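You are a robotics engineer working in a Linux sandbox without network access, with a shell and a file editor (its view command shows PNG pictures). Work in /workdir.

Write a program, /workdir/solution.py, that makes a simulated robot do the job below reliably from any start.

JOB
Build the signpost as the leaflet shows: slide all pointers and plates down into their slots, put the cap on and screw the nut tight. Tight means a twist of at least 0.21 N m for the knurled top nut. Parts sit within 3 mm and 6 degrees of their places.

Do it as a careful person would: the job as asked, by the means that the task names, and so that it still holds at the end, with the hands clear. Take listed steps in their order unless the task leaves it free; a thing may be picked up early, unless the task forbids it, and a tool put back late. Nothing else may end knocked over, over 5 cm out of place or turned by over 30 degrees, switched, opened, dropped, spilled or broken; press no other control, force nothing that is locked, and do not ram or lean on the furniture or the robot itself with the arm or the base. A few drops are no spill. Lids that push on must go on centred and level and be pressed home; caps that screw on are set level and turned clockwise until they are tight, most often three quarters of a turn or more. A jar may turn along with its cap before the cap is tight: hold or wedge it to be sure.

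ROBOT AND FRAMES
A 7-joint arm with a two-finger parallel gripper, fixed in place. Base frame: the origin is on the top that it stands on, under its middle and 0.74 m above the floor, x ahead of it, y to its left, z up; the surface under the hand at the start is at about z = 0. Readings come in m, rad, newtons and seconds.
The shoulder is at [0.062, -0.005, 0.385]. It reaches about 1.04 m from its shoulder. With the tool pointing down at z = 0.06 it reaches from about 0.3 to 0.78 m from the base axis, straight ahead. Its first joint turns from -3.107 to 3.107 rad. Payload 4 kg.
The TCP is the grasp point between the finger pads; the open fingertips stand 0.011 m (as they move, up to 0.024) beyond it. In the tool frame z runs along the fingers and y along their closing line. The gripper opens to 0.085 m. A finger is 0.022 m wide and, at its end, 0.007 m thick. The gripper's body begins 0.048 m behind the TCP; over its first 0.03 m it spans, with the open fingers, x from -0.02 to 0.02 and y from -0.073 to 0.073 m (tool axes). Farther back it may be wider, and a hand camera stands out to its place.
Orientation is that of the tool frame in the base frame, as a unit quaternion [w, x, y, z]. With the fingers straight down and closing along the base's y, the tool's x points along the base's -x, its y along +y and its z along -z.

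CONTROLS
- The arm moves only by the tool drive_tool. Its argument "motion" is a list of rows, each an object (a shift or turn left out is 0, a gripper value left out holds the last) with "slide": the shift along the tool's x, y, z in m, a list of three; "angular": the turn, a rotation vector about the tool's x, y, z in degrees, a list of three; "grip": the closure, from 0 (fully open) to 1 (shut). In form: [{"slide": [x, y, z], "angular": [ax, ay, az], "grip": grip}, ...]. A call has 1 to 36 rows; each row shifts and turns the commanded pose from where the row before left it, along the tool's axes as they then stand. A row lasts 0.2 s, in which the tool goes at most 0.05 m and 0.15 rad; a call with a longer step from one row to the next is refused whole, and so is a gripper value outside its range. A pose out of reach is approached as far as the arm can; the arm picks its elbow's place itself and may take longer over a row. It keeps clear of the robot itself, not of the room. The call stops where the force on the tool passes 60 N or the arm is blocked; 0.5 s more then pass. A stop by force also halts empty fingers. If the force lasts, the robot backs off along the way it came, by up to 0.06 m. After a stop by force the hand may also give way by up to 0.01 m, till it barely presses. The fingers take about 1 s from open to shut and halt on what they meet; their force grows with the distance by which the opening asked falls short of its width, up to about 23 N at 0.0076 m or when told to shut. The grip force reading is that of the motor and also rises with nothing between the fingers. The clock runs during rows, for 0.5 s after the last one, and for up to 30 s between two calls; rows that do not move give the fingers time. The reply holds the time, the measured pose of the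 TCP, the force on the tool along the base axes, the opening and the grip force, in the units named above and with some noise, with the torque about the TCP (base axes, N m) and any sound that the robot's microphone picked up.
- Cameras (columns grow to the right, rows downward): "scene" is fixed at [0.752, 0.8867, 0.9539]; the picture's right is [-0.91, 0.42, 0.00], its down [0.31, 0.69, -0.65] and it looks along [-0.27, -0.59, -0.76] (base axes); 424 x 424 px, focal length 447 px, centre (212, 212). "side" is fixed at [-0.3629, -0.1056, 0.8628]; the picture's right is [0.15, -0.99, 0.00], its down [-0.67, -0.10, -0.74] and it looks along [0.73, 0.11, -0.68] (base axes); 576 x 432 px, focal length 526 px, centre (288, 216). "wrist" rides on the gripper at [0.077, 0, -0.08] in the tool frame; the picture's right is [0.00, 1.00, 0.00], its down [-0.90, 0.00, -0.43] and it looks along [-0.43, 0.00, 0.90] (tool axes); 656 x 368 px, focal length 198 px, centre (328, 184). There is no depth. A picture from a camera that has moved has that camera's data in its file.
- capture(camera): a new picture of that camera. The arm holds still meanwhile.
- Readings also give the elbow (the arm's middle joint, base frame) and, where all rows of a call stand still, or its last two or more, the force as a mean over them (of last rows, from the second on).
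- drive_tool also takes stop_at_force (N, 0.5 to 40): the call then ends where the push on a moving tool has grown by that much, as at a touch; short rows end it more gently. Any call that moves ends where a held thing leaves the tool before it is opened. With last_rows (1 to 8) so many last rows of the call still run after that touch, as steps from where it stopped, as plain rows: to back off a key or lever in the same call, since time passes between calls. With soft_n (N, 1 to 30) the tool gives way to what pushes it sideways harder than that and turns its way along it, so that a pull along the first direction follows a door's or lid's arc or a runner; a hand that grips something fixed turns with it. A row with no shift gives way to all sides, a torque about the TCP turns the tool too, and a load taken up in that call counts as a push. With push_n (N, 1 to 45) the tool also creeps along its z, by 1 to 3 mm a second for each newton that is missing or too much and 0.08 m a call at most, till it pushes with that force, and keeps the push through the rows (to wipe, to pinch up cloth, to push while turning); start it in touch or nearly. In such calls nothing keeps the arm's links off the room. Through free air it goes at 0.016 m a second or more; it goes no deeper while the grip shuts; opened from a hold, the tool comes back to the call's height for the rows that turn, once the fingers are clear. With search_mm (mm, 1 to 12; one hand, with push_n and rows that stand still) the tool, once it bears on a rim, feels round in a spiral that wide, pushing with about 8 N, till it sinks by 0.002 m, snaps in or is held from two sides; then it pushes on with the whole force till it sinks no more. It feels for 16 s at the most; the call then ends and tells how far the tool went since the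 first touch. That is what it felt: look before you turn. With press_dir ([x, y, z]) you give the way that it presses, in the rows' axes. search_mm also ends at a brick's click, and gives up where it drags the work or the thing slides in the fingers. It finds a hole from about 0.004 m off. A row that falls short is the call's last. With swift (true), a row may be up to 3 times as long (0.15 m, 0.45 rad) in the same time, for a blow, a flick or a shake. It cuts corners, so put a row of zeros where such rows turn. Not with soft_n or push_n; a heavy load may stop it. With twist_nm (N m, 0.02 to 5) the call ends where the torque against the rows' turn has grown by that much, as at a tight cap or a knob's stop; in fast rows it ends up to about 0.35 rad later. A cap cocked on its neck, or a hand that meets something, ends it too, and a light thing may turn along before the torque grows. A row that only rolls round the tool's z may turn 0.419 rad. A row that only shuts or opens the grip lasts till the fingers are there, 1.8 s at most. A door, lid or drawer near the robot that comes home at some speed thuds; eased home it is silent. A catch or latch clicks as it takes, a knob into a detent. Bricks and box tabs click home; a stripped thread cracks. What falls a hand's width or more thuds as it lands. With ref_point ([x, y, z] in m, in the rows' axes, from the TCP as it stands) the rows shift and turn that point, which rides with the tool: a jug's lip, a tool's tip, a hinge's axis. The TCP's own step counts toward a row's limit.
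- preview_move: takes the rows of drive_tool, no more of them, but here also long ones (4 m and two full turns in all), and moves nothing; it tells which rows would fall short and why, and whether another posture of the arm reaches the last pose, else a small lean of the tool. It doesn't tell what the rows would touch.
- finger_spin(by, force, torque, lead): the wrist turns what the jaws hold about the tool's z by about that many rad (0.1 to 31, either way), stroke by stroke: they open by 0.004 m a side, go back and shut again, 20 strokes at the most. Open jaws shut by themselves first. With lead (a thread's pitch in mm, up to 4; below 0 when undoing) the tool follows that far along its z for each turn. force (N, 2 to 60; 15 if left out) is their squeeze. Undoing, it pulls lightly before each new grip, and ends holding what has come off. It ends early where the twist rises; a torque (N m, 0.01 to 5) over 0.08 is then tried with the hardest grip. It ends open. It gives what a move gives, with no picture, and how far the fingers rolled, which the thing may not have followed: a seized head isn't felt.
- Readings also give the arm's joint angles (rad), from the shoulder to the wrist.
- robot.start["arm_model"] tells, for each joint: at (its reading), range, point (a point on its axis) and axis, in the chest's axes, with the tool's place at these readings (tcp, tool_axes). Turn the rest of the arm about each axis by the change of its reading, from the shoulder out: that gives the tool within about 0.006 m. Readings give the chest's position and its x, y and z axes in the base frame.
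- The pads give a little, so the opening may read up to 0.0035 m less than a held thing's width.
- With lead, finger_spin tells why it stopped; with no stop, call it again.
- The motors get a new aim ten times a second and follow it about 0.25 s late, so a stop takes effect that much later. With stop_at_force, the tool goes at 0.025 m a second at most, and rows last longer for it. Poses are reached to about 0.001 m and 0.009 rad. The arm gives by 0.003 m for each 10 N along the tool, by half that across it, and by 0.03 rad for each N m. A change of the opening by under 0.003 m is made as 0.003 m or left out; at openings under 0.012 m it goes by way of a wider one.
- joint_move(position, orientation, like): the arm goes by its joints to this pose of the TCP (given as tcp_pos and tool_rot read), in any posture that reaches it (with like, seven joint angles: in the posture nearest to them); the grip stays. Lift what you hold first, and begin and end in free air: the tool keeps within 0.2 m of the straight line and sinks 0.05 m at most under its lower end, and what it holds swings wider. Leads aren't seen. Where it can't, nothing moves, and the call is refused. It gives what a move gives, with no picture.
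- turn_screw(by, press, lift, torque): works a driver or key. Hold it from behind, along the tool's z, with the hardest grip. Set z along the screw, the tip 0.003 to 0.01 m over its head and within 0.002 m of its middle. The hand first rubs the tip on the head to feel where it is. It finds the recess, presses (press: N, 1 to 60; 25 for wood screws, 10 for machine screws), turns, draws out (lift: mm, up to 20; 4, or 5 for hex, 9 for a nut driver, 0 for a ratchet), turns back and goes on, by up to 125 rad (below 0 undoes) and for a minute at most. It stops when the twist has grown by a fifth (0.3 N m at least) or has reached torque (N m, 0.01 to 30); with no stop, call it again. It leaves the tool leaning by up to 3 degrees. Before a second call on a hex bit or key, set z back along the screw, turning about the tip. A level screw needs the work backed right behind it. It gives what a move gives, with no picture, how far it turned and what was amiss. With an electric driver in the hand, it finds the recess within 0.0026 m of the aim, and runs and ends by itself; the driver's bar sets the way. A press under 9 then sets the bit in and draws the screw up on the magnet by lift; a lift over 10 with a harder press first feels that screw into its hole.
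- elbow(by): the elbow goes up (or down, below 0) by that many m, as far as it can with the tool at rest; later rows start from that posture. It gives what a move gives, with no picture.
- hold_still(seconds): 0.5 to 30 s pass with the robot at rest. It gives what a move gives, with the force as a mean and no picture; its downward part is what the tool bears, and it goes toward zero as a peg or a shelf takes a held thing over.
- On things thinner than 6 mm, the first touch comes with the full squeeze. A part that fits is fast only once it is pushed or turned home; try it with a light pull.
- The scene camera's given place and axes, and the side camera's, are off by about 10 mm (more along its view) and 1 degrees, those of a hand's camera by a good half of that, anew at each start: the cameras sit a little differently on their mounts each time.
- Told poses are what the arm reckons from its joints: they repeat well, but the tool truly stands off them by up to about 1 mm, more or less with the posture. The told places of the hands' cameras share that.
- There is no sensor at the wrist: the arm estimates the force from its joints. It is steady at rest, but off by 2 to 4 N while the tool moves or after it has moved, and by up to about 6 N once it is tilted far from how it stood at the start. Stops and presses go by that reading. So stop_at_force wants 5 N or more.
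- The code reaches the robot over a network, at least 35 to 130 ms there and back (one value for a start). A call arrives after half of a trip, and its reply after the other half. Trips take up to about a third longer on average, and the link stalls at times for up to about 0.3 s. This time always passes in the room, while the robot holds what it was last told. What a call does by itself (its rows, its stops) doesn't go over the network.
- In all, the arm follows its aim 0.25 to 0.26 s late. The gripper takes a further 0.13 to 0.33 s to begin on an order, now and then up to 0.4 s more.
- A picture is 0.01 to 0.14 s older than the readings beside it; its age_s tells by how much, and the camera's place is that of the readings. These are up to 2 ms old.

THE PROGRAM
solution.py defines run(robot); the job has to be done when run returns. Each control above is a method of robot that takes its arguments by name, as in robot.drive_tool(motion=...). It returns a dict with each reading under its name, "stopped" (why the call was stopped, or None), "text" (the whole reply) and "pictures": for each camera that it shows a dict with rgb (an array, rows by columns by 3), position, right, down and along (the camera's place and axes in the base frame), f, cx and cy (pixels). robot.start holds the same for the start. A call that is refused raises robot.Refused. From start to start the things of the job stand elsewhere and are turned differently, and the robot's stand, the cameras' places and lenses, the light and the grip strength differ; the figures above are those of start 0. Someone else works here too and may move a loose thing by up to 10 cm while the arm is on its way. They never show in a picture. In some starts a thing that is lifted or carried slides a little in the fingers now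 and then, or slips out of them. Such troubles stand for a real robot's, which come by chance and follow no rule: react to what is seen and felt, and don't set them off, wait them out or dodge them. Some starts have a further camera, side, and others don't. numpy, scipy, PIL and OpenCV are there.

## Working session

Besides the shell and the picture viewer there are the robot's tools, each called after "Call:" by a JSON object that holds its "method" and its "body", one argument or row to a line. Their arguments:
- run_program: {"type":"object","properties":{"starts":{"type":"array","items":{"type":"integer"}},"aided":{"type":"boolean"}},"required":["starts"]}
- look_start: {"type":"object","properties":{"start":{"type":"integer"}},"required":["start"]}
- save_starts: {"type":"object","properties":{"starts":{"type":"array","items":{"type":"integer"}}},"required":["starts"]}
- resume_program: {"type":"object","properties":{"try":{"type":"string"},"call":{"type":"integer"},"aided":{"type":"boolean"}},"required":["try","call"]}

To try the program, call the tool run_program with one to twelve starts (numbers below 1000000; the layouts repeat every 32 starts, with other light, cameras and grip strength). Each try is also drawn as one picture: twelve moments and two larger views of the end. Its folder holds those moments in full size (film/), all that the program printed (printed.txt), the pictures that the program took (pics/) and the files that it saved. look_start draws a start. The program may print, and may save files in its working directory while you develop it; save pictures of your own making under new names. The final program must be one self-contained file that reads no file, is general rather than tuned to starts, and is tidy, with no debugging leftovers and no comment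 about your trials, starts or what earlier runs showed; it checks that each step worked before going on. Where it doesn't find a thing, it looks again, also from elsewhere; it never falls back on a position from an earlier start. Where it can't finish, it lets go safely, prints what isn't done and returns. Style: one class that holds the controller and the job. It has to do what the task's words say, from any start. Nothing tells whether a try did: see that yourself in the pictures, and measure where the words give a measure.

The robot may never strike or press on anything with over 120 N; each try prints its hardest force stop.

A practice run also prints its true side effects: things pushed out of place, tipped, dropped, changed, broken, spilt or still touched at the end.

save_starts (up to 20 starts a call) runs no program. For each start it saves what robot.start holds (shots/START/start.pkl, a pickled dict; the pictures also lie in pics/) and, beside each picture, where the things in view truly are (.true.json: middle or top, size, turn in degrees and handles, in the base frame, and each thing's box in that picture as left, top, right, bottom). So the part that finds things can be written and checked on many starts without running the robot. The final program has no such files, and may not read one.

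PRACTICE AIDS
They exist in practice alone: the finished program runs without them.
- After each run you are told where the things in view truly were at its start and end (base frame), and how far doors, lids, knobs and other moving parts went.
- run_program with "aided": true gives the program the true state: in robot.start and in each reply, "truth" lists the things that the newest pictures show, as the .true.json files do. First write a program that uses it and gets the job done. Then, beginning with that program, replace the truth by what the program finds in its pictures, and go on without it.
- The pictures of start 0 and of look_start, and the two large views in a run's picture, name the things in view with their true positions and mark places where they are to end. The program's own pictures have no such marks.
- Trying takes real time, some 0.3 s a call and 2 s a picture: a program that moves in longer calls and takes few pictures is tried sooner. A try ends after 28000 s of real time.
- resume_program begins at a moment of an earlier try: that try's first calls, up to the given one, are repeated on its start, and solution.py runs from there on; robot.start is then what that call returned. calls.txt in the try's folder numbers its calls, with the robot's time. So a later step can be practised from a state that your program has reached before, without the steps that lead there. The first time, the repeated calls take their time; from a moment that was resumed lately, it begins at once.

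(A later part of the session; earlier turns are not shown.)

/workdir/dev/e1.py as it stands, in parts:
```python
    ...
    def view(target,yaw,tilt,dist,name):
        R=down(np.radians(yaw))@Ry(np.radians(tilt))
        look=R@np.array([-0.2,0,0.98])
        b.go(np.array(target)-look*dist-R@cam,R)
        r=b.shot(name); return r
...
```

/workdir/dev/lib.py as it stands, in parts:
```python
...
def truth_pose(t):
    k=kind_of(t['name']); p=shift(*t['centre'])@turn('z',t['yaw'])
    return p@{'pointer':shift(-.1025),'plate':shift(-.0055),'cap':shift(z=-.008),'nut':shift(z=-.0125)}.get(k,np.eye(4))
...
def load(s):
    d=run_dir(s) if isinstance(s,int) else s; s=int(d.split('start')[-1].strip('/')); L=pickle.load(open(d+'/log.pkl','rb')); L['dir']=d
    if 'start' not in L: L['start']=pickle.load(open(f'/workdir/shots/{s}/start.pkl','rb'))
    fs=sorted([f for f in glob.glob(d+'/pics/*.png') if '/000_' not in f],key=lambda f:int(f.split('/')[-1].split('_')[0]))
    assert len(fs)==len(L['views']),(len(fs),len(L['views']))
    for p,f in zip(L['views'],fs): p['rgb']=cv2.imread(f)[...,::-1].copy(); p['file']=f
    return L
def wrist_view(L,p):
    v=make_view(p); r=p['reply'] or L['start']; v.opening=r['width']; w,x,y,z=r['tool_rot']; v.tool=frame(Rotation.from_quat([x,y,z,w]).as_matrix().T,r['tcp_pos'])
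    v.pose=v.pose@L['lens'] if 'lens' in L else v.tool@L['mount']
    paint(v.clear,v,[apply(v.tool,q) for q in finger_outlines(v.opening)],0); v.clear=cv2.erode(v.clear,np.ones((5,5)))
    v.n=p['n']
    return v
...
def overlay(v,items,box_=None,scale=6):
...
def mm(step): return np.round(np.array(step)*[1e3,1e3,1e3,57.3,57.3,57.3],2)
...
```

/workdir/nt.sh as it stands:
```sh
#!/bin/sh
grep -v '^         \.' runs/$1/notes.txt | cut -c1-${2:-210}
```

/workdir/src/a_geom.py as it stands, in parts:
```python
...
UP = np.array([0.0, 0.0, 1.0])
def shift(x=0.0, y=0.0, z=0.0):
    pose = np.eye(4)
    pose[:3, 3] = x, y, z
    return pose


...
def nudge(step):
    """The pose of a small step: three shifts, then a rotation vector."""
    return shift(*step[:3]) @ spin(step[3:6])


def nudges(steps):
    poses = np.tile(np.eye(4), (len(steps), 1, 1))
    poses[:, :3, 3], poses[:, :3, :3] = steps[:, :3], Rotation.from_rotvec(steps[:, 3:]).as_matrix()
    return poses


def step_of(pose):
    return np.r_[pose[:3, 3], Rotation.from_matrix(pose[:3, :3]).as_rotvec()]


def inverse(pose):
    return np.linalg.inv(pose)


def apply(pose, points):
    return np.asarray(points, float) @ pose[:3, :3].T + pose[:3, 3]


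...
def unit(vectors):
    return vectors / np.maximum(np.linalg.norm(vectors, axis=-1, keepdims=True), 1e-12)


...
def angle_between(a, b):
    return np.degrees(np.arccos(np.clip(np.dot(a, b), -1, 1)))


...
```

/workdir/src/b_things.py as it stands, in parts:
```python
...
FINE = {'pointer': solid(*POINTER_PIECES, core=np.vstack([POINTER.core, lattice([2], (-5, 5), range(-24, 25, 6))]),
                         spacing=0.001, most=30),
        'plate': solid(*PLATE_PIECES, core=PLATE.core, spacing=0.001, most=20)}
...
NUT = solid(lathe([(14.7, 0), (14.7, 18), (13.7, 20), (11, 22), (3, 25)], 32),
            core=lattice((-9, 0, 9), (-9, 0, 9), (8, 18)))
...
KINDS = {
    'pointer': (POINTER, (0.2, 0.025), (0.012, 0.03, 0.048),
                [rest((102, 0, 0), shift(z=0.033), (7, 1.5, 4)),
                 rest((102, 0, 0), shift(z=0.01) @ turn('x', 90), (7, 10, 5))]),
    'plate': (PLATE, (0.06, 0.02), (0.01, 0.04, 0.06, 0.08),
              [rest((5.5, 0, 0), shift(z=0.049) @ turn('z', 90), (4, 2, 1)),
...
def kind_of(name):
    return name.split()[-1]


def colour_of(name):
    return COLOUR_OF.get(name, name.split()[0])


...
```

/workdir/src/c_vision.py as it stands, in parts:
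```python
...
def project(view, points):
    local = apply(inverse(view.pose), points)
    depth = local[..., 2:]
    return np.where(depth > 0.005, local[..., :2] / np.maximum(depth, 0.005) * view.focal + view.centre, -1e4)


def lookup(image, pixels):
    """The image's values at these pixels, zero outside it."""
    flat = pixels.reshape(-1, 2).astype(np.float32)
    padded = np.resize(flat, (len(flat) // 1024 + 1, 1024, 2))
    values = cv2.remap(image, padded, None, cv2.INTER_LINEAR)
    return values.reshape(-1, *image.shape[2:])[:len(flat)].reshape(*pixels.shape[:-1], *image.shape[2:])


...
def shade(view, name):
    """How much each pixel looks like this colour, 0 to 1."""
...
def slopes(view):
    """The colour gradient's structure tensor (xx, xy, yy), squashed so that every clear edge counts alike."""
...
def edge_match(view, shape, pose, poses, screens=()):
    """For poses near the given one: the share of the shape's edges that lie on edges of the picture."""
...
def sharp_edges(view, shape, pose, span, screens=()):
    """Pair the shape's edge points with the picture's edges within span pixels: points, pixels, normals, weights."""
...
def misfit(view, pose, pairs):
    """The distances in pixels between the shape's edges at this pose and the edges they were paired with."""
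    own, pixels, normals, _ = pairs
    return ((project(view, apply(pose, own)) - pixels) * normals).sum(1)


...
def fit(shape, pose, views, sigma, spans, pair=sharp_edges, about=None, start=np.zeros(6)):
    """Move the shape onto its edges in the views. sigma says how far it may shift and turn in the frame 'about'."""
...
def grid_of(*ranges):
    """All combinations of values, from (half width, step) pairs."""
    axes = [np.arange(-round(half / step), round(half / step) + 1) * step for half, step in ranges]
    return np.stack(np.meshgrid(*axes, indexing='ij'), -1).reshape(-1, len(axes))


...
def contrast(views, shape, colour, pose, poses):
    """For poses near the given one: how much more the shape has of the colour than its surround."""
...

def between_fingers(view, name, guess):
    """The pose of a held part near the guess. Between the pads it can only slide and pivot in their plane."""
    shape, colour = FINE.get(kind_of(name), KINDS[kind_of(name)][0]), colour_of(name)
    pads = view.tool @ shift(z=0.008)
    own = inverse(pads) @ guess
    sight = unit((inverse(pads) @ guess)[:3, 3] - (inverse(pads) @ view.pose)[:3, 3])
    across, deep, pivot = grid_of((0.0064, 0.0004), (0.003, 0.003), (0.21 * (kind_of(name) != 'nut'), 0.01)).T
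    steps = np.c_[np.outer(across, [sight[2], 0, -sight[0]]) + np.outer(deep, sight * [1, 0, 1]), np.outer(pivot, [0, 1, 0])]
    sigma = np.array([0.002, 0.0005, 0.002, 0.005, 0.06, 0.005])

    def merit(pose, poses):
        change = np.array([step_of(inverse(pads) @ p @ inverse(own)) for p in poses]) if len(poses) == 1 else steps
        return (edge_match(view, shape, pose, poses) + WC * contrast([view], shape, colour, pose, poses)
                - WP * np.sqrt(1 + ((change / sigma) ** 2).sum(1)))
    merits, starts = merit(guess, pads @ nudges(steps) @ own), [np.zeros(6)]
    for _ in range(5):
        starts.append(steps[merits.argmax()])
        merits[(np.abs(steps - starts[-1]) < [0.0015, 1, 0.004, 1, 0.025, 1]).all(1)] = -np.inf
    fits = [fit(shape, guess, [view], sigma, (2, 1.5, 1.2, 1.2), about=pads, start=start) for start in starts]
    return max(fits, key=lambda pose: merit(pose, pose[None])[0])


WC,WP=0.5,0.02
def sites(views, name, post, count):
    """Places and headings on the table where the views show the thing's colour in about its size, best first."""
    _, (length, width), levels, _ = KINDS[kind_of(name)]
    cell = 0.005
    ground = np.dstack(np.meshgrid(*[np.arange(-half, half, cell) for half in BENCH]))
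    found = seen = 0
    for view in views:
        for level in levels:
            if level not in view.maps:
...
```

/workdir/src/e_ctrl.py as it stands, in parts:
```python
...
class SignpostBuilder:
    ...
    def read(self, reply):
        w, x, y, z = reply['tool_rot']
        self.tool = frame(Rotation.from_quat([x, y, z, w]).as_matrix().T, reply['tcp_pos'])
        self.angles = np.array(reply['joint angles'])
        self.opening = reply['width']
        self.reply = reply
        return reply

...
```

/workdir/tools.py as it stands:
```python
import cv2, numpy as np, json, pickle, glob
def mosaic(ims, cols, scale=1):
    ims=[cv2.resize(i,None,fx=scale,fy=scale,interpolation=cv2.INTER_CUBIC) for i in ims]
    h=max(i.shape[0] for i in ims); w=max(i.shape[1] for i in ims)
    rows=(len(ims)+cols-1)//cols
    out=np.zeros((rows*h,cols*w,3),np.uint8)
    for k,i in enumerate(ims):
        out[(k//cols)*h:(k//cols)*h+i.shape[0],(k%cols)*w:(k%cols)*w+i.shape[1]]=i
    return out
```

```bash
cd /workdir; ./nt.sh 021_start0 170; echo; ./nt.sh 021_start2 170 | head -60
```

```text
[  27|  33] 12 post [0.5232 0.1138] -134.8 lens [-2.1  3.1 -4.7 -0.7 -0.5 -0.3]
[  35| 104] 17 survey | leafl d[ 3 -2  0] yaw0 tilt0/0 | green d[2 1 1] yaw1 tilt1/0 | red p d[-1  0 -1] yaw1 tilt1/0 | pink  d[-2  0  9] yaw1 tilt5/0 | blue  d[ 0 -2 -2]
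[  70| 131] 23 post [0.5232 0.1137] -135.0 lens [-1.8  3.2 -4.4 -0.7 -0.6 -0.1]
[  70| 132] 23 in the way of green pointer : blue pointer
[  81| 145] 29 locate blue pointer d[ 0  0 -1] yaw0 tilt0/0
[  96| 159] 37  gauge (x90 z19 l-0) w 0.004 [0.5 0.2 0.9 0.  0.3 0. ] d[ 0  0 -2] yaw0 tilt0/0
[ 104| 173] 41  gauge (x90 z19 l-0) w 0.004 [ 0.9  0.2  2.   0.  -0.1  0. ] d[ 1  1 -3] yaw0 tilt1/1
[ 112| 182] 46  let go
[ 112| 182] 46  parked
[ 126| 197] 53 locate green pointer d[ 1  0 -1] yaw0 tilt0/0
[ 139| 210] 61  gauge (x42 z19 l-0) w 0.004 [-0.8  0.2  1.5  0.1  0.2  0.1] d[ 0  1 -1] yaw0 tilt0/0
[ 143| 216] 64  gauge (x42 z19 l-0) w 0.004 [-1.1  0.2  2.   0.1  0.6  0.1] d[-1  0 -2] yaw0 tilt0/0
[ 151| 225] 76   steps 8 sight [-0.2  0.1] [-0.1  0.4] [0.  0.2]
[ 158| 232] 79  let go
[ 161| 235] 81 height green pointer -0.001 d[0 0 2] yaw0 tilt0/1
[ 161| 235] 81 in the way of brown pointer : pink pointer
[ 172| 245] 87 locate pink pointer d[ 0  1 -1] yaw0 tilt0/0
[ 185| 256] 95  gauge (x32 z19 l-0) w 0.004 [-0.8  0.1  0.5  0.  -0.1  0. ] d[ 0  0 -1] yaw0 tilt0/0
[ 191| 265] 98  gauge (x32 z19 l-0) w 0.004 [-1.1  0.2  1.   0.   0.1  0.1] d[-1  0  0] yaw-0 tilt0/0
[ 198| 272] 103  let go
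[ 198| 272] 103  parked
[ 220| 292] 114 survey | brown d[-5 -2  3] yaw2 tilt4/0
[ 231| 302] 119 locate brown pointer d[0 0 0] yaw0 tilt0/0
[ 248| 316] 127  gauge (x42 z25 l-10) w 0.004 [-1.2  0.1  1.6  0.   0.1  0.1] d[ 0  2 -1] yaw0 tilt1/0
[ 253| 322] 130  gauge (x42 z25 l-10) w 0.004 [-1.5  0.2  2.1  0.1  0.4  0.1] d[ 1  1 -2] yaw-0 tilt0/0
[ 261| 333] 142   steps 8 sight [-0.   0.3] [-0.   0.1] [-0.2  0. ]
[ 267| 340] 145  let go
[ 271| 343] 147 height brown pointer -0.001 d[0 1 2] yaw0 tilt0/1
[ 282| 356] 153 locate red pointer d[-1  0  0] yaw0 tilt0/0
[ 299| 373] 161  gauge (x42 z19 l30) w 0.004 [-0.6  0.1  0.7 -0.   0.3  0.1] d[ 0  0 -1] yaw0 tilt0/0
[ 314| 392] 165  gauge (x42 z19 l30) w 0.004 [-0.8  0.1  1.2 -0.   0.5  0. ] d[ 1  1 -1] yaw0 tilt0/0
[ 321| 403] 177   steps 8 sight [0.  0.4] [0.1 0.2] [0.2 0.4]
[ 330| 411] 180  let go
[ 334| 415] 182 height red pointer -0.002 d[0 1 2] yaw0 tilt0/1
[ 352| 431] 190 locate pink pointer d[0 0 0] yaw-0 tilt0/0
[ 367| 445] 198  gauge (x42 z19 l10) w 0.004 [-0.8  0.1  0.7  0.   0.2  0.1] d[ 0  0 -1] yaw0 tilt1/0
[ 377| 457] 202  gauge (x42 z19 l10) w 0.004 [-0.9  0.1  0.8  0.  -0.6  0.1] d[0 1 0] yaw0 tilt1/0
[ 384| 468] 214   steps 8 sight [-0.4  0.2] [0.1 0.2] [0.1 0.2]
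[ 391| 477] 217  let go
[ 394| 480] 219 height pink pointer -0.001 d[0 0 2] yaw0 tilt0/1
[ 405| 493] 225 locate blue pointer d[ 0  1 -1] yaw0 tilt0/0
[ 421| 511] 234  gauge (x42 z19 l10) w 0.004 [-1.2  0.1  2.2  0.   0.   0.1] d[ 0  0 -2] yaw0 tilt0/0
[ 425| 518] 237  gauge (x42 z19 l10) w 0.004 [-1.5  0.2  2.   0.   0.3  0.1] d[-1  0 -2] yaw-0 tilt0/0
[ 433| 531] 249   steps 8 sight [0.1 0.3] [0.  0.3] [0.1 0.1]
[ 439| 538] 252  let go
[ 442| 540] 254 height blue pointer -0.002 d[0 0 2] yaw0 tilt0/1
[ 454| 553] 260 locate yellow pointer d[0 1 0] yaw-0 tilt0/0
[ 475| 570] 269  gauge (x42 z19 l-0) w 0.004 [-1.3  0.2  0.7  0.1  0.3  0.1] d[ 0  1 -1] yaw-0 tilt0/0
[ 479| 575] 272  gauge (x42 z19 l-0) w 0.004 [-1.3  0.1  1.3  0.1  0.2  0. ] d[ 1  1 -2] yaw0 tilt0/0
[ 485| 584] 282   steps 6 sight [-0.2  0.2] [-0.1  0.2] [0.1 0.3]
[ 491| 591] 285  let go
[ 497| 596] 288 height yellow pointer -0.002 d[1 0 2] yaw0 tilt0/1
[ 505| 606] 292 locate snowflake plate d[0 1 0] yaw-0 tilt0/0
[ 524| 623] 301  gauge (x15 z26 l50) w 0.064 [ 0.6  0.1 -1.  -0.  -0.4 -0. ] d[-1  1  1] yaw-0 tilt0/0
[ 529| 629] 304  gauge (x15 z26 l50) w 0.064 [ 1.   0.1 -1.7  0.  -0.2 -0. ] d[0 1 1] yaw0 tilt0/0
[ 539| 644] 319   steps 11 sight [0.4 0.2] [0.3 0.1] [0.2 0.1]
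[ 550| 659] 322  let go
[ 552| 661] 324 height snowflake plate 0.0 d[0 0 0] yaw0 tilt0/0
[ 561| 672] 329 locate house name plate d[0 1 0] yaw0 tilt0/0
[ 575| 685] 338  gauge (x15 z26 l30) w 0.064 [-0.5  0.1  0.7  0.   0.3  0. ] d[-1  1  0] yaw0 tilt0/0
[ 579| 692] 341  gauge (x15 z26 l30) w 0.064 [-0.1  0.1  0.2  0.  -0.4  0. ] d[0 1 1] yaw-0 tilt1/0
[ 588| 706] 354   steps 9 sight [0. 0.] [0.2 0.2] [0.1 0.3]
[ 592| 712] call 355 drive_tool STOPPED stopped in row 19: the force on the tool changed by as much as was asked; the commanded pose now lies on the row's line, as far al
[ 596| 715] 357  let go
[ 598| 718] 359 height house name plate -0.001 d[0 1 0] yaw0 tilt0/0
[ 610| 731] 364 locate post cap d[0 0 0] yaw-0 tilt0/0
[ 624| 745] 373  gauge (x0 z27 l0) w 0.0451 [-0.6  0.1 -0.5 -0.   0.9  0. ] d[0 0 0] yaw0 tilt1/0
[ 632| 759] 377  gauge (x0 z27 l0) w 0.0451 [-0.5  0.1 -0.3 -0.   0.4  0.1] d[0 0 0] yaw0 tilt1/1
[ 646| 779] 397   steps 16 sight [ 0.  -0.1] [-0.   0.3] [0.  0.2]
[ 649| 782] 400  let go
[ 651| 784] 402 height post cap -0.001 d[0 0 0] yaw0 tilt0/0
[ 660| 793] 407 locate knurled top nut d[ 0  0 -1] yaw0 tilt0/0
[ 665| 797] 410 SETBACK the knurled top nut has been moved @ work build fetch pick
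[ 681| 812] 420 locate knurled top nut d[1 0 0] yaw-0 tilt0/0
[ 695| 825] 429  gauge (x0 z26 l-0) w 0.03 [-0.4  0.   0.1 -0.  -0.3  0. ] d[0 1 0] yaw0 tilt0/0
[ 700| 832] 432  gauge (x0 z26 l-0) w 0.03 [-0.7  0.1  0.4 -0.  -0.5 -0. ] d[-1  1  0] yaw-0 tilt0/0
[ 708| 845] 444   steps 8 sight [-0.  -0.1] [0.1 0. ] [0.1 0.1]
[ 712| 848] 447  let go
[ 916|1071] call 463 finger_spin STOPPED the twist at the wrist rose to the torque asked for
[ 926|1085] 468 height knurled top nut -0.002 d[0 1 0] yaw0 tilt0/0
[ 926|1085] end 10

[  26|  38] 12 post [0.2601 0.4   ] 90.5 lens [ 1.7  1.1  3.7  0.3 -0.3 -0.1]
[  35| 111] 17 survey | leafl d[-3 -2 -1] yaw0 tilt0/0 | green d[-3 -2  2] yaw1 tilt2/0 | red p d[-5 -2  3] yaw-0 tilt1/0 | pink  d[ 3 -1 -1] yaw0 tilt0/0 | blue  d[-2  0
[  81| 146] 27 post [0.26 0.4 ] 90.1 lens [ 2.3  1.1  4.7  0.4 -0.5  0.3]
[  81| 146] 27 in the way of green pointer : blue pointer
[  90| 158] 32 locate blue pointer d[2 0 0] yaw1 tilt0/0
[ 105| 173] 40  gauge (x90 z19 l-0) w 0.0039 [ 0.  -0.1  2.5  0.1  0.1 -0.1] d[ 1  0 -2] yaw-0 tilt1/1
[ 111| 183] 42  gauge (x90 z19 l-0) w 0.0039 [ 0.  -0.1  2.9  0.1 -0.2 -0. ] d[ 1  0 -2] yaw0 tilt0/0
[ 119| 192] 47  let go
[ 119| 192] 47  parked
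[ 129| 204] 52 locate green pointer d[ 0  1 -1] yaw0 tilt1/0
[ 148| 220] 61  gauge (x42 z19 l-0) w 0.0039 [-0.9  0.   1.8  0.  -0.2  0. ] d[ 0  1 -3] yaw0 tilt0/0
[ 166| 241] 65  gauge (x42 z19 l-0) w 0.0039 [-2.2  0.   2.2  0.   2.7  0. ] d[ 0  2 -3] yaw-0 tilt3/3
[ 174| 250] 77   steps 8 sight [ 0.1 -0.1] [0.1 0.1] [ 0.4 -0. ]
[ 182| 258] 80  let go
[ 186| 262] 83 height green pointer -0.002 d[0 0 2] yaw0 tilt0/1
[ 198| 276] 90 locate brown pointer d[ 1 -2  0] yaw0 tilt2/0
[ 215| 291] 101  gauge (x42 z19 l30) w 0.0039 [-2.3 -0.  -1.3  0.   0.7 -0. ] d[1 0 0] yaw-0 tilt2/2
[ 228| 307] 105  gauge (x42 z19 l30) w 0.0039 [-4.8  0.  -1.7  0.   1.8  0. ] d[ 0 -2  3] yaw0 tilt1/5
[ 248| 332] 122   steps 13 sight [0.1 0.2] [0.2 0.3] [0.3 0.1]
[ 248| 333] call 123 drive_tool STOPPED stopped in row 3: the force on the tool changed by as much as was asked; the commanded pose now lies on the row's line, as far alo
[ 251| 336] 125  let go
[ 254| 339] 127 height brown pointer None d[-14  74  44] yaw174 tilt0/176
[ 254| 339] 127 SETBACK the brown pointer is not in its place: None @ work build
[ 275| 363] 139 locate brown pointer d[-1  0  1] yaw0 tilt5/176
[ 298| 385] 149  gauge (x55 z19 l10) w 0.0039 [-0.5  0.   0.5  0.   0.1  0. ] d[0 0 0] yaw1 tilt4/175
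[ 309| 399] 153  gauge (x55 z19 l10) w 0.0039 [-0.8 -0.   0.8  0.1 -1.   0. ] d[ 0 -1  1] yaw-0 tilt1/180
[ 322| 417] 168   steps 11 sight [0.  0.1] [0.1 0.4] [0.2 0. ]
[ 325| 420] call 169 drive_tool STOPPED stopped in row 9: the force on the tool changed by as much as was asked; the commanded pose now lies on the row's line, as far alo
[ 328| 423] 171  let go
[ 330| 424] call 172 joint_move STOPPED the force on the tool passed its limit at 60 N (the readings are from after the stop); the commanded pose is now the measured one
[ 330| 424] 172 SETBACK the arm stopped: the force on the tool passed its limit at 60 N (the readings are from after the stop); the commanded pose is now the measured one
[ 380| 472] 196 SETBACK the brown pointer was not found @ work build fetch locate
[ 416| 514] 213 survey | brown d[ -7   9 -46] yaw1 tilt3/179
[ 434| 535] 223 survey | brown d[-18   4 -33] yaw-1 tilt3/179
[ 450| 552] 232 survey | brown d[ -4   3 -44] yaw1 tilt2/179
[ 450| 552] 232 SETBACK the brown pointer was not found @ work build fetch locate
[ 454| 555] end 1
```

```bash
cd /workdir; export OMP_NUM_THREADS=1 OPENBLAS_NUM_THREADS=1
python - <<'E'
import re
s=open('src/c_vision.py').read()
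a=s.index('def between_fingers'); b=s.index('def sites(')
new='''def between_fingers(view, name, guess):
    """The pose of a held part near the guess. Between the pads it can only slide and pivot in their plane."""
    kind = kind_of(name)
    shape, colour, pivots = FINE.get(kind, KINDS[kind][0]), colour_of(name), kind != 'nut'
    pads = view.tool @ shift(z=0.008)
    own = inverse(pads) @ guess
    sight = unit(own[:3, 3] - (inverse(pads) @ view.pose)[:3, 3])
    across, deep, pivot = grid_of((0.0072, 0.0004), (0.006, 0.002), (0.24 * pivots, 0.012)).T
    steps = np.c_[np.outer(across, [sight[2], 0, -sight[0]]) + np.outer(deep, sight * [1, 0, 1]), np.outer(pivot, [0, 1, 0])]
    sigma = np.array([0.002, 0.0005, 0.002, 0.005, 0.06 * pivots + 0.005, 0.005])

    def merit(pose, steps):
        poses = pads @ nudges(steps) @ own
        return (edge_match(view, shape, pose, poses) + WC * contrast([view], shape, colour, pose, poses)
                - WP * np.sqrt(1 + ((steps / sigma) ** 2).sum(1)))
    merits, fits = merit(guess, steps), []
    for _ in range(6):
        start = steps[merits.argmax()]
        merits[(np.abs(steps - start) < [0.0015, 1, 0.004, 1, 0.025, 1]).all(1)] = -np.inf
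        fits.append(fit(shape, pads @ nudge(start) @ own, [view], sigma, (1.5, 1.2, 1.2), about=pads))
    return max(fits, key=lambda pose: merit(pose, step_of(inverse(pads) @ pose @ inverse(own))[None])[0])


WC,WP=0.5,0.02
'''
open('src/c_vision.py','w').write(s[:a]+new+s[b:])
E
python dev/gev.py /tmp/g021.pkl 'pass'
```

```text
021_start0 37 blue p cam 14 tilt 0 [-0.1 -0.8  0.1] [-0.1 -0.7  0.1] [ -2.5 -10.7   7.7]
021_start0 41 blue p cam 14 tilt 1 [-0.4 -0.6 -0.3] [-2.7 -8.4  6.1] [-0.4 -0.6 -0.2]
021_start0 165 red po cam 19 tilt 0 [-0.2 -0.7  3. ] [0.5 3.  2.6] [-0.1 -0.4  3. ]
021_start0 202 pink p cam -18 tilt 0 [-0.2 -9.7  3.6] [ -0.  -10.7   3.7] [  0.2 -11.7   3.8]
021_start0 269 yellow cam -34 tilt 0 [ 0.9 -0.5  1.5] [ 2.3 -4.9  1. ] [ 2.3 -4.9  1. ]
021_start0 272 yellow cam -34 tilt 0 [ 1.2 -3.2  0.4] [ 1.9 -5.6  0.8] [ 1.3 -3.3  0.5]
021_start0 301 snowfl cam 31 tilt 0 [1.6 1.8 0.2] [1.6 1.6 0.2] [1.7 4.  0.4]
021_start0 304 snowfl cam 31 tilt 0 [-8.1 -0.2 12.2] [-8.  -0.9 12.1] [0.8 2.8 0.7]
021_start0 338 house  cam -8 tilt 0 [ 8.  -2.7  9.7] [8.2 0.1 9.7] [1.  1.1 0.3]
021_start0 432 knurle cam 52 tilt 0 [-2.  -0.4  0.5] [-2.  -0.5  0.5] [-1.6  0.1  0.5]
021_start2 65 green  cam -32 tilt 3 [ 2.2 -3.2  0.2] [ 1.9 -2.2  0. ] [ 2.1 -3.1  0.2]
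021_start2 101 brown  cam 16 tilt 2 [ 0.3 -1.3  0.3] [ 0.4 -1.3  0.3] [ 0.1 -4.3  0.3]
021_start2 105 brown  cam 16 tilt 5 [-0.4 -4.1  1. ] [-0.4 -4.7  1. ] [ 0.1 -1.9 -0.2]
021_start2 149 brown  cam -5 tilt 175 [ 0.5  0.2 -0.5] [ 2.8  9.9 -3.4] [ 0.6 -1.9 -0.3]
021_start2 153 brown  cam -5 tilt 180 [-0.2 -3.   1.6] [ 0.3 -5.5  2.4] [-0.1 -4.6  1.8]
021_start4 46 pink p cam 223 tilt 0 [ 0.3 -0.3  0.4] [0.4 2.8 1. ] [-0.4  3.6  3.9]
021_start4 253 pink p cam -24 tilt 1 [ -0.6 -11.7   3.6] [ -0.8 -10.9   3.6] [0.5 4.7 0.6]
021_start4 286 blue p cam -8 tilt 0 [3.  7.2 6.2] [3.  9.3 6.3] [3.  5.5 6.2]
021_start4 289 blue p cam -8 tilt 6 [ 3.   5.2 -5.9] [ 3.3  4.7 -5.3] [ 3.   7.6 -5.9]
021_start7 40 green  cam -37 tilt 0 [ 2.3 -2.6  0.4] [ 2.2 -2.2  0.4] [ 1.9 -0.9  0.4]
021_start7 179 blue p cam -19 tilt 0 [0.9 1.6 0.2] [0.9 1.7 0.2] [  0.3 -10.4   4.1]
021_start7 382 post c cam 4 tilt 0 [-1.2 -0.8  1.3] [-1.2 -0.4  1.6] [-1.2 -0.6  1.3]
021_start7 423 knurle cam -92 tilt 0 [ 2.2 -3.4  0.1] [ 2.  -3.2  0.1] [ 2.  -3.2  0.1]
021_start7 446 knurle cam 79 tilt 0 [-3.  -2.1  0.2] [-3.1 -2.2  0.2] [-3.7 -3.   0.2]
021_start7 450 knurle cam 79 tilt 0 [-3.8 -3.2  0.5] [-4.  -3.4  0.5] [-3.9 -3.3  0.5]
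021_start8 44 red po cam 51 tilt 3 [ 1.  -0.9  0. ] [-2.6 -0.6 -0. ] [-0.7 -2.3  2.3]
021_start8 48 red po cam 51 tilt 0 [ 0.5 -0.8  0.2] [0.7 1.5 3. ] [-1.7 -2.6  1.6]
021_start8 125 brown  cam -19 tilt 1 [-0.7 -1.1  1.8] [-0.1  0.2 -0.4] [-0.7 -1.7  1.7]
021_start8 128 brown  cam -19 tilt 0 [ -0.6 -11.9   4.3] [ -0.8 -10.8   4.2] [ -0.9 -10.7   4.2]
021_start8 163 red po cam -19 tilt 0 [1.  0.  0.3] [  0.8 -12.3   4.8] [ 1.  -0.2  0.3]
021_start8 194 pink p cam -32 tilt 0 [-0.1 -2.9  0.6] [-0.1 -2.9  0.6] [ 0.7 -5.5  1. ]
021_start8 234 blue p cam -19 tilt 0 [ 0.5 -0.5  0.2] [0.5 2.4 0.6] [ -0.2 -10.5   4.2]
021_start8 268 yellow cam -19 tilt 0 [ -1.  -11.7   4.4] [ -0.3 -13.8   5.1] [ -0.6 -12.6   5. ]
021_start8 421 knurle cam -74 tilt 0 [ 2.5 -1.1  0.1] [ 2.7 -1.3  0.1] [ 2.8 -1.4  0.1]
pointer other 54 [ 0.01 -0.83  0.3 ] [2.94 6.69 5.88] 23
pointer back 138 [ 0.4  -0.17  0.38] [1.23 6.83 2.32] 26
plate 48 [ 0.47 -0.36  0.29] [1.69 2.59 1.17] 5
cap 18 [-0.25 -0.28  1.18] [1.18 1.87 1.35] 1
nut 30 [ 1.15 -1.2   0.18] [3.73 3.25 0.46] 11
60.87717795372009
```

```bash
cd /workdir; export OMP_NUM_THREADS=1 OPENBLAS_NUM_THREADS=1
cat > dev/gshow.py <<'E'
exec(open('/workdir/dev/lib.py').read())
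S=sum((pickle.load(open(f,'rb')) for f in sys.argv[1].split(',')),[])
ims=[]
for key in sys.argv[2:]:
    r,n=key.split(':'); s=[s for s in S if s['run'].endswith(r) and s['n']==int(n)][0]
    v=SimpleNamespace(**vars(s['view'])); v.rgb=v.rgb.astype(np.float32); k=kind_of(s['name'])
    G=v.tool@inverse(s['grip']); P=between_fingers(v,s['name'],G); sh=FINE.get(k,KINDS[k][0])
    c=project(v,apply(G,[0,0,0.01])).astype(int); h=40 if k=='pointer' else 100
    bx=(max(c[0]-h,0),max(c[1]-h,0),c[0]+h,c[1]+h)
    ims.append(np.hstack([cv2.resize(overlay(v,it,bx,240//h*1),(300,300)) for it in ([],[(sh,P)])]))
while len(ims)%2: ims.append(ims[0]*0)
cv2.imwrite('/tmp/o.png',np.vstack([np.hstack(ims[i:i+2]) for i in range(0,len(ims),2)]))
E
python dev/gshow.py /tmp/g021.pkl t0:202 t0:272 t4:253 t8:128 t8:268 t4:289
```

```text
(no output)
```

View /tmp/o.png

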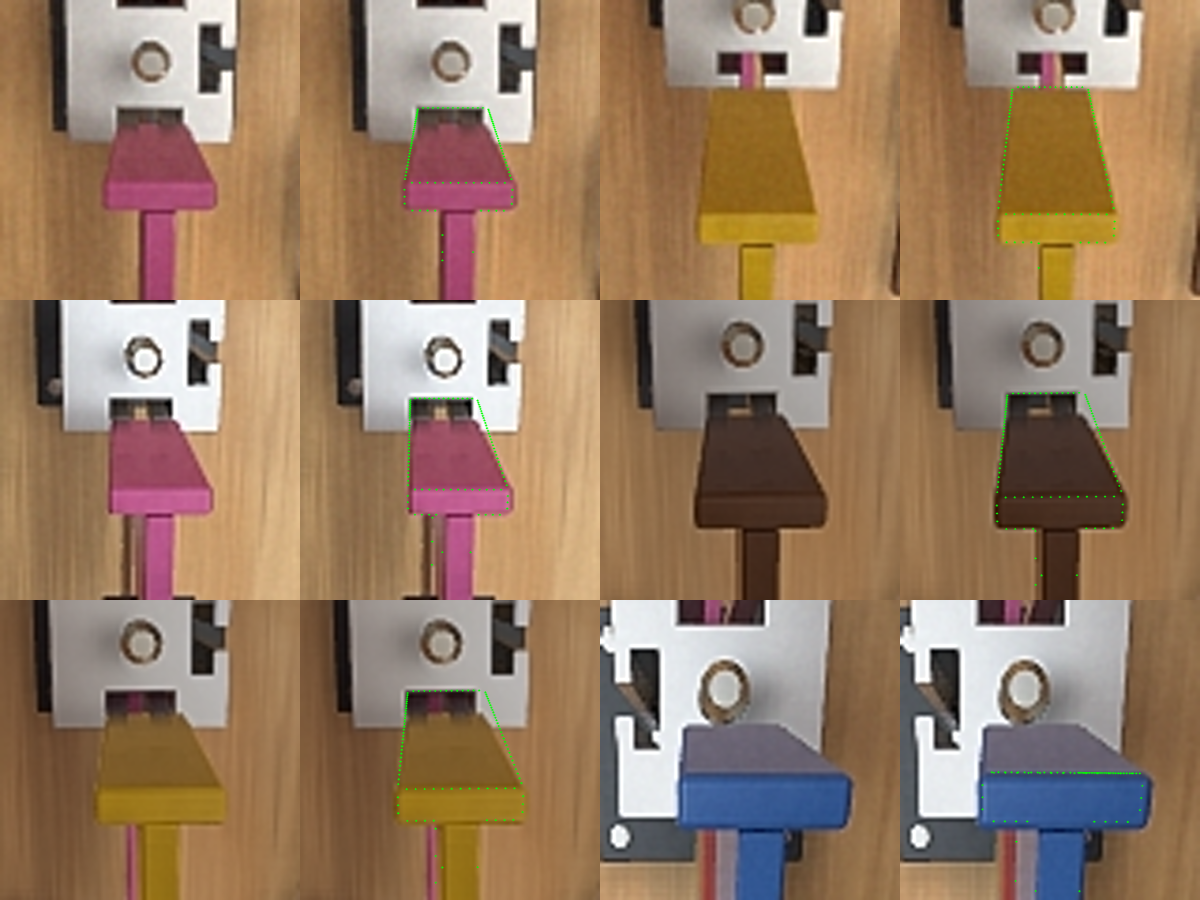

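```bash
cd /workdir; export OMP_NUM_THREADS=1 OPENBLAS_NUM_THREADS=1
python - <<'E'
s=open('src/c_vision.py').read()
a=s.index('def between_fingers'); b=s.index('def sites(')
new='''def between_fingers(views, mount, name, guess):
    """A held part's pose in the tool frame, near the guess, and how well it matches. Between the pads it can only
    slide and pivot in their plane. The hand has moved between the views, so only the part's edges show in all."""
    kind, colour = kind_of(name), colour_of(name)
    shape, pivots = FINE.get(kind, KINDS[kind][0]), kind != 'nut'
    views = [SimpleNamespace(**{**vars(view), 'pose': mount}) for view in views]
    tensors = np.array([slopes(view) for view in views])
    weakest = (tensors[..., :1] + tensors[..., 2:]).argmin(0)
    steady = SimpleNamespace(**{**vars(views[0]), 'maps': {'slopes': np.take_along_axis(tensors, weakest[None], 0)[0],
                                                           colour: np.min([shade(v, colour) for v in views], 0)}})
    pads = shift(z=0.008)
    own = inverse(pads) @ guess
    sight = unit((guess[:3, 3] - mount[:3, 3]) * [1, 0, 1])
    across, deep, pivot = grid_of((0.0072, 0.0004), (0.006, 0.002), (0.24 * pivots, 0.012)).T
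    steps = np.c_[np.outer(across, np.cross([0, 1, 0], sight)) + np.outer(deep, sight), np.outer(pivot, [0, 1, 0])]
    sigma = np.array([0.002, 0.0005, 0.002, 0.005, 0.005 + 0.06 * pivots, 0.005])

    def merit(pose, steps):
        poses = pads @ nudges(steps) @ own
        return (edge_match(steady, shape, pose, poses) + 0.5 * contrast([steady], shape, colour, pose, poses)
                - 0.015 * np.sqrt(1 + ((steps / sigma) ** 2).sum(1)))
    merits, fits = merit(guess, steps), []
    for _ in range(6):
        start = steps[merits.argmax()]
        merits[(np.abs(steps - start) < [0.0015, 1, 0.004, 1, 0.025, 1]).all(1)] = -np.inf
        pose = fit(shape, pads @ nudge(start) @ own, views, sigma, (1.5, 1.2, 1.2), about=pads)
        fits.append((pose, merit(pose, step_of(inverse(pads) @ pose @ inverse(own))[None])[0]))
    return max(fits, key=lambda found: found[1])


'''
open('src/c_vision.py','w').write(s[:a]+new+s[b:])
E
cat > dev/gev0.py <<'E'
exec(open('/workdir/dev/lib.py').read())
S=pickle.load(open('/tmp/g021.pkl','rb'))
rng=np.random.default_rng(1); t0=time.time(); allE={}
for s0,s in zip(S,S[1:]):
    k=kind_of(s['name'])
    if s0['name']!=s['name'] or s['n']-s0['n']>8: continue
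    if k=='pointer' and abs(s['grip'][1,1])<.9: continue
    vs=[SimpleNamespace(**{**vars(q['view']),'rgb':q['view'].rgb.astype(np.float32),'maps':{}}) for q in (s0,s)]; v=vs[1]; t=s['truth']
    mid={'pointer':.1025,'plate':.0055}.get(k,0); midz={'cap':.008,'nut':.0125}.get(k,0)
    cam=(s['grip']@s['mount'])[0,3]*1000
    outs=[]
    for trial in range(3):
        st=[rng.normal()*.0015,0,rng.normal()*.002,0,rng.normal()*.06*(k!='nut'),0] if trial else [0]*6
        G=shift(z=.008)@nudge(st)@shift(z=-.008)@inverse(s['grip'])
        P,m=between_fingers(vs,s['mount'],s['name'],G); P=v.tool@P
        d=(apply(P,[mid,0,midz])-t['centre'])@P[:3,:3]*1000; tilt=angle_between(P[:3,2],UP)
        e=tilt-min(t['tilt'],180-t['tilt'])
        outs.append((d[0],d[2],e,m))
    outs=np.array(outs); bad=(np.abs(outs[:,:3])>[2,4,1.4]).any(1)
    allE.setdefault(k+('' if k!='pointer' else ' back' if cam<-10 else ' other'),[]).append(outs)
    if bad.any(): print(s['run'],s['n'],s['name'][:6],'cam %.0f'%cam,'tilt',t['tilt'],*outs.round(1))
for k,E in allE.items(): E=np.vstack(E); print(k,len(E),np.median(E,0).round(2),np.percentile(np.abs(E),90,axis=0).round(2),(np.abs(E[:,:3])>[2,4,1.4]).any(1).sum(),E[:,3].min().round(2))
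print(time.time()-t0)
E
python dev/gev0.py
```

```text
021_start0 41 blue p cam 14 tilt 1 [-0.4 -0.7 -0.2  1.1] [-2.7 -9.2  5.8  1.2] [-2.8 -5.5  6.1  1.2]
021_start0 272 yellow cam -34 tilt 0 [0.4 0.3 0.2 0.7] [-0.   2.   0.4  0.7] [ 0.2 -3.5  1.5  1. ]
021_start0 304 snowfl cam 31 tilt 0 [-8.1 -1.2 12.1  0.8] [-8.  -1.4 12.   0.8] [-8.  -2.4 11.9  0.8]
021_start0 341 house  cam -8 tilt 0 [ 7.7 -0.4  9.9  0.8] [7.7 3.  9.9 0.7] [ 7.8  1.4 10.1  0.8]
021_start1 44 green  cam -48 tilt 4 [ 0.8  1.5 -1.1  1.3] [ 1.5 -0.4 -0.6  1.3] [ 0.2  3.  -1.5  1.2]
021_start2 65 green  cam -32 tilt 3 [ 1.3  2.1 -2.1  0.9] [ 1.4  1.3 -2.3  0.9] [ 1.6  0.6 -2.5  0.9]
021_start2 105 brown  cam 16 tilt 5 [ 0.1  0.1 -4.2  0.3] [ 0.1  2.1 -4.4  0.3] [ 0.2  6.2 -4.5  0.3]
021_start2 153 brown  cam -5 tilt 180 [ 0.5 -0.6  0.3  0.6] [4.3 3.8 6.5 0.5] [0.4 0.7 0.2 0.6]
021_start4 46 pink p cam 223 tilt 0 [ 0.3 -0.2  0.4  0.5] [ 0.2 -2.4  1.4  0.5] [-0.3  4.4  3.9  0.5]
021_start4 289 blue p cam -8 tilt 6 [ 3.1  7.7 -5.9  1.1] [ 3.1  7.5 -5.9  1.1] [ 3.1  6.6 -5.9  1.1]
021_start7 179 blue p cam -19 tilt 0 [ 0.7 -0.1  0.6  0.5] [ 0.7 -0.5  0.7  0.5] [ 7.5 15.5 10.9  0.6]
021_start7 450 knurle cam 79 tilt 0 [-3.5 -3.   0.5  1.3] [-3.7 -3.3  0.5  1.2] [-3.6 -3.1  0.5  1.3]
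021_start8 163 red po cam -19 tilt 0 [ 0.9 -0.3  0.3  0.7] [0.9 1.5 0.2 0.7] [ 0.8 -4.5  1.8  0.9]
pointer other 27 [ 0.09 -0.23  0.23  1.04] [3.07 6.94 5.9  1.16] 11 0.31
pointer back 69 [0.43 0.27 0.21 0.82] [0.97 3.04 1.19 1.19] 7 0.44
plate 24 [ 0.05 -0.29  0.15  0.87] [ 7.95  2.37 11.38  1.01] 6 0.72
cap 9 [-0.11  0.2  -0.83  1.18] [0.7  1.36 0.92 1.2 ] 0 1.11
nut 15 [ 1.3  -1.18  0.32  1.14] [3.58 3.08 0.5  1.25] 3 0.99
37.105090618133545
```

```bash
cd /workdir; export OMP_NUM_THREADS=1 OPENBLAS_NUM_THREADS=1
cat > /tmp/s.py <<'E'
exec(open('/workdir/dev/lib.py').read())
S=pickle.load(open('/tmp/g021.pkl','rb'))
ims=[]
for key in sys.argv[1:]:
    r,n=key.split(':'); i=[i for i,s in enumerate(S) if s['run'].endswith(r) and s['n']==int(n)][0]; s=S[i]
    vs=[SimpleNamespace(**{**vars(q['view']),'rgb':q['view'].rgb.astype(np.float32),'maps':{}}) for q in (S[i-1],s)]; v=vs[1]; k=kind_of(s['name'])
    G=inverse(s['grip']); P=v.tool@between_fingers(vs,s['mount'],s['name'],G)[0]; sh=FINE.get(k,KINDS[k][0])
    c=project(v,apply(v.tool@G,[0,0,0.02])).astype(int); h=40 if k!='plate' else 100
    bx=(max(c[0]-h,0),max(c[1]-h,0),c[0]+h,c[1]+h)
    ims.append(np.hstack([cv2.resize(overlay(v,it,bx,400//h*1),(400,400),interpolation=cv2.INTER_AREA) for it in ([],[(sh,P)],[(sh,v.tool@G if k=='plate' else truth_pose(s['truth']))])]))
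cv2.imwrite('/tmp/o.png',np.vstack(ims))
E
python /tmp/s.py t0:304 t0:341 t7:450
```

```text
(no output)
```

View /tmp/o.png

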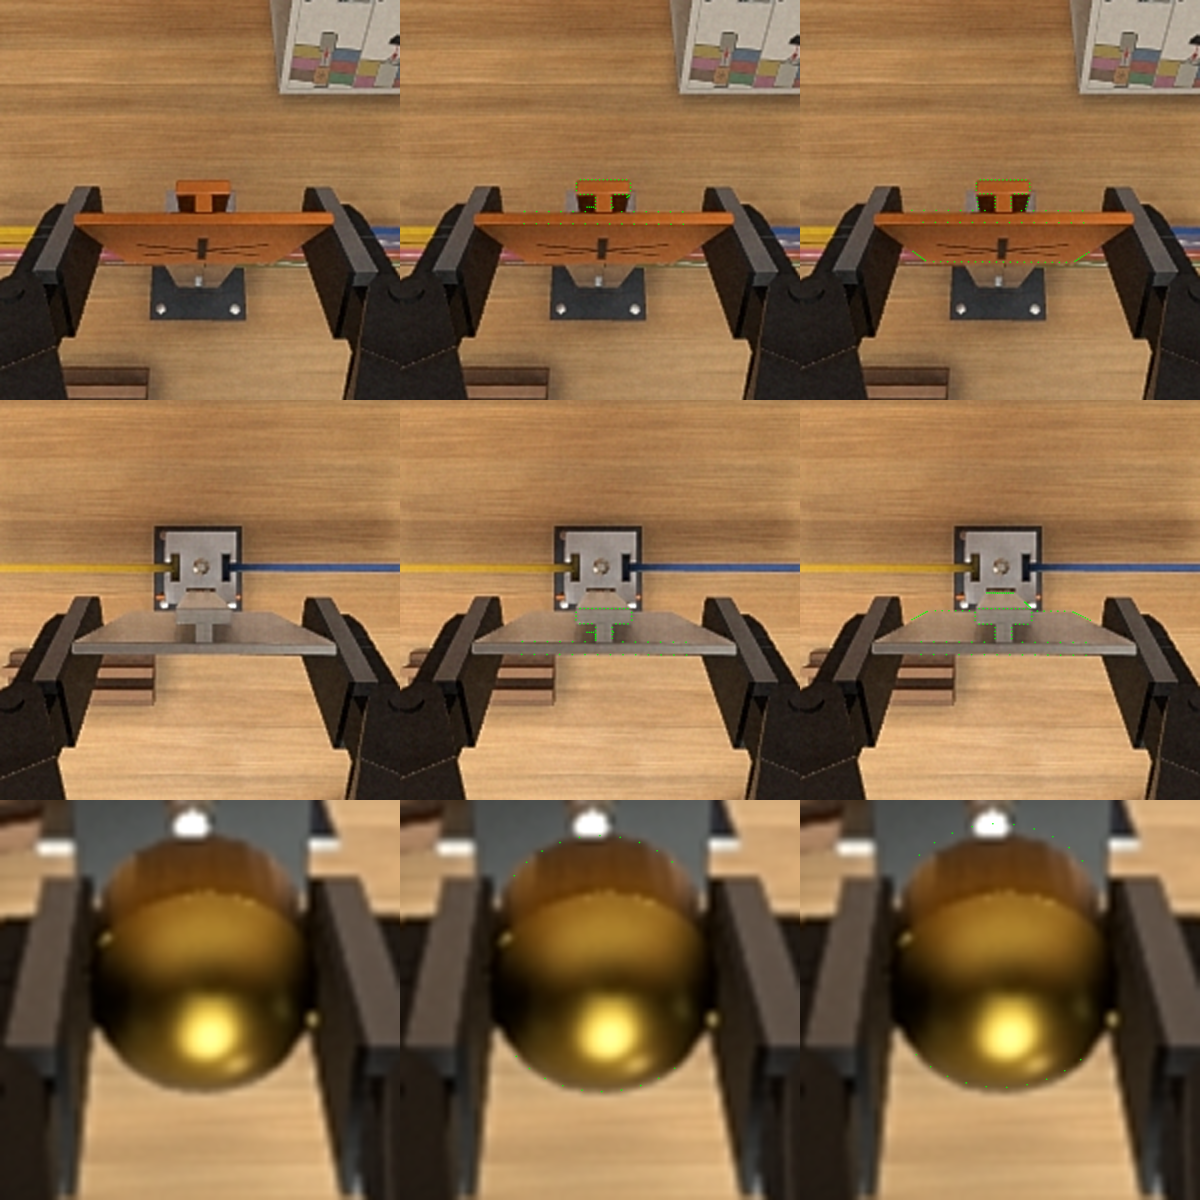

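```bash
cd /workdir; export OMP_NUM_THREADS=1 OPENBLAS_NUM_THREADS=1
cat > /tmp/s.py <<'E'
exec(open('/workdir/dev/lib.py').read())
S=pickle.load(open('/tmp/g021.pkl','rb'))
ims=[]
for d in ('021_start0','021_start7','021_start8'):
    L=load('/workdir/runs/'+d)
    c=[]
    for p in L['views']:
        t=[t for t in p['truth'] or [] if t['name']=='knurled top nut']
        if t and p['cam']=='wrist':
            v=wrist_view(L,p); P=truth_pose(t[0]); e=v.pose[:3,3]-P[:3,3]
            if np.linalg.norm(e)<.25 and lookup(v.clear,project(v,apply(P,NUT.core))).min()>.99: c.append((e[2]/np.linalg.norm(e),p['n'],v,P,np.linalg.norm(e)))
    c.sort(key=lambda t:t[0]); print(d,[(round(a[0],2),a[1],round(a[4],2)) for a in c[:6]])
    for a in c[:2]:
        v,P=a[2:4]; P=fit(NUT,P,[v],np.array([.002,.002,1e-5,0,0,0]),(2,1.5,1.2)); m=project(v,apply(P,[0,0,.012])).astype(int); h=25
        ims.append(overlay(v,[(NUT,P)],(m[0]-h,m[1]-h,m[0]+h,m[1]+h),7))
ims=[cv2.resize(i,(350,350)) for i in ims]
cv2.imwrite('/tmp/o.png',np.vstack([np.hstack(ims[0::2]),np.hstack(ims[1::2])]))
for s in S:
    if kind_of(s['name'])=='nut':
        v=SimpleNamespace(**{**vars(s['view']),'rgb':s['view'].rgb.astype(np.float32)}); G=v.tool@inverse(s['grip'])
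        P=fit(NUT,G,[v],np.array([.002,.002,1e-5,0,0,0]),(3,2,1.5,1.2)); pr=sharp_edges(v,NUT,P,2); e=misfit(v,P,pr)
        print(s['run'],s['n'],mm(step_of(inverse(G)@P))[:3],[(int(z*1000),round(float(np.median(e[pr[0][:,2]==z])),2),int((pr[0][:,2]==z).sum())) for z in np.unique(pr[0][:,2])],s['truth']['centre'],(apply(P,[0,0,.0125])).round(4))
E
python /tmp/s.py
```

```text
021_start0 [(np.float64(0.62), 416, np.float64(0.24)), (np.float64(0.68), 420, np.float64(0.19)), (np.float64(0.81), 407, np.float64(0.19)), (np.float64(0.9), 61, np.float64(0.2)), (np.float64(0.9), 56, np.float64(0.2)), (np.float64(0.9), 424, np.float64(0.18))]
021_start7 [(np.float64(0.68), 436, np.float64(0.19)), (np.float64(0.68), 414, np.float64(0.19)), (np.float64(0.78), 418, np.float64(0.19)), (np.float64(0.91), 441, np.float64(0.19)), (np.float64(0.91), 171, np.float64(0.24)), (np.float64(0.92), 176, np.float64(0.23))]
021_start8 [(np.float64(0.68), 94, np.float64(0.19)), (np.float64(0.72), 265, np.float64(0.24)), (np.float64(0.74), 260, np.float64(0.24)), (np.float64(0.77), 403, np.float64(0.19)), (np.float64(0.79), 106, np.float64(0.12)), (np.float64(0.79), 103, np.float64(0.12))]
021_start0 429 [-0.11 -0.51 -0.  ] [(0, -0.3, 10), (20, -0.14, 10)] [0.397, -0.221, 0.058] [ 0.397  -0.2201  0.0577]
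021_start0 432 [-0.14 -0.57 -0.  ] [(0, -0.35, 10), (20, -0.18, 10)] [0.524, 0.113, 0.289] [0.5227 0.1138 0.2897]
021_start7 423 [ 0.22 -0.1  -0.  ] [(0, -0.09, 10), (20, -1.14, 6), (22, -1.05, 6)] [0.286, -0.401, 0.058] [ 0.2862 -0.4009  0.0571]
021_start7 425 [ 0.24  0.07 -0.  ] [(0, -0.21, 10), (20, -0.89, 5), (22, -0.52, 6)] [0.189, -0.4, 0.058] [ 0.189  -0.4001  0.0589]
021_start7 446 [-0.53 -0.35 -0.  ] [(0, -0.73, 10), (20, -0.15, 10)] [0.189, -0.4, 0.058] [ 0.1871 -0.3995  0.0574]
021_start7 450 [-0.66 -0.29 -0.  ] [(0, -0.77, 10), (20, -0.11, 10)] [0.341, -0.2, 0.29] [ 0.3393 -0.2004  0.2892]
021_start8 103 [ 0.96 -0.01 -0.  ] [(0, -0.25, 10), (20, -0.15, 10)] [0.522, 0.04, 0.057] [0.5222 0.0396 0.0573]
021_start8 106 [ 0.96 -0.03 -0.  ] [(0, -0.23, 10), (20, -0.16, 10)] [0.416, 0.29, 0.058] [0.4166 0.2895 0.0573]
021_start8 421 [ 0.58  0.21 -0.  ] [(0, -0.2, 11), (20, -0.14, 10)] [0.35, 0.347, 0.057] [0.3516 0.3456 0.0566]
021_start8 425 [0.45 0.25 0.  ] [(0, 0.03, 11), (20, -0.07, 10)] [0.453, -0.028, 0.29] [ 0.4527 -0.0287  0.2896]
```

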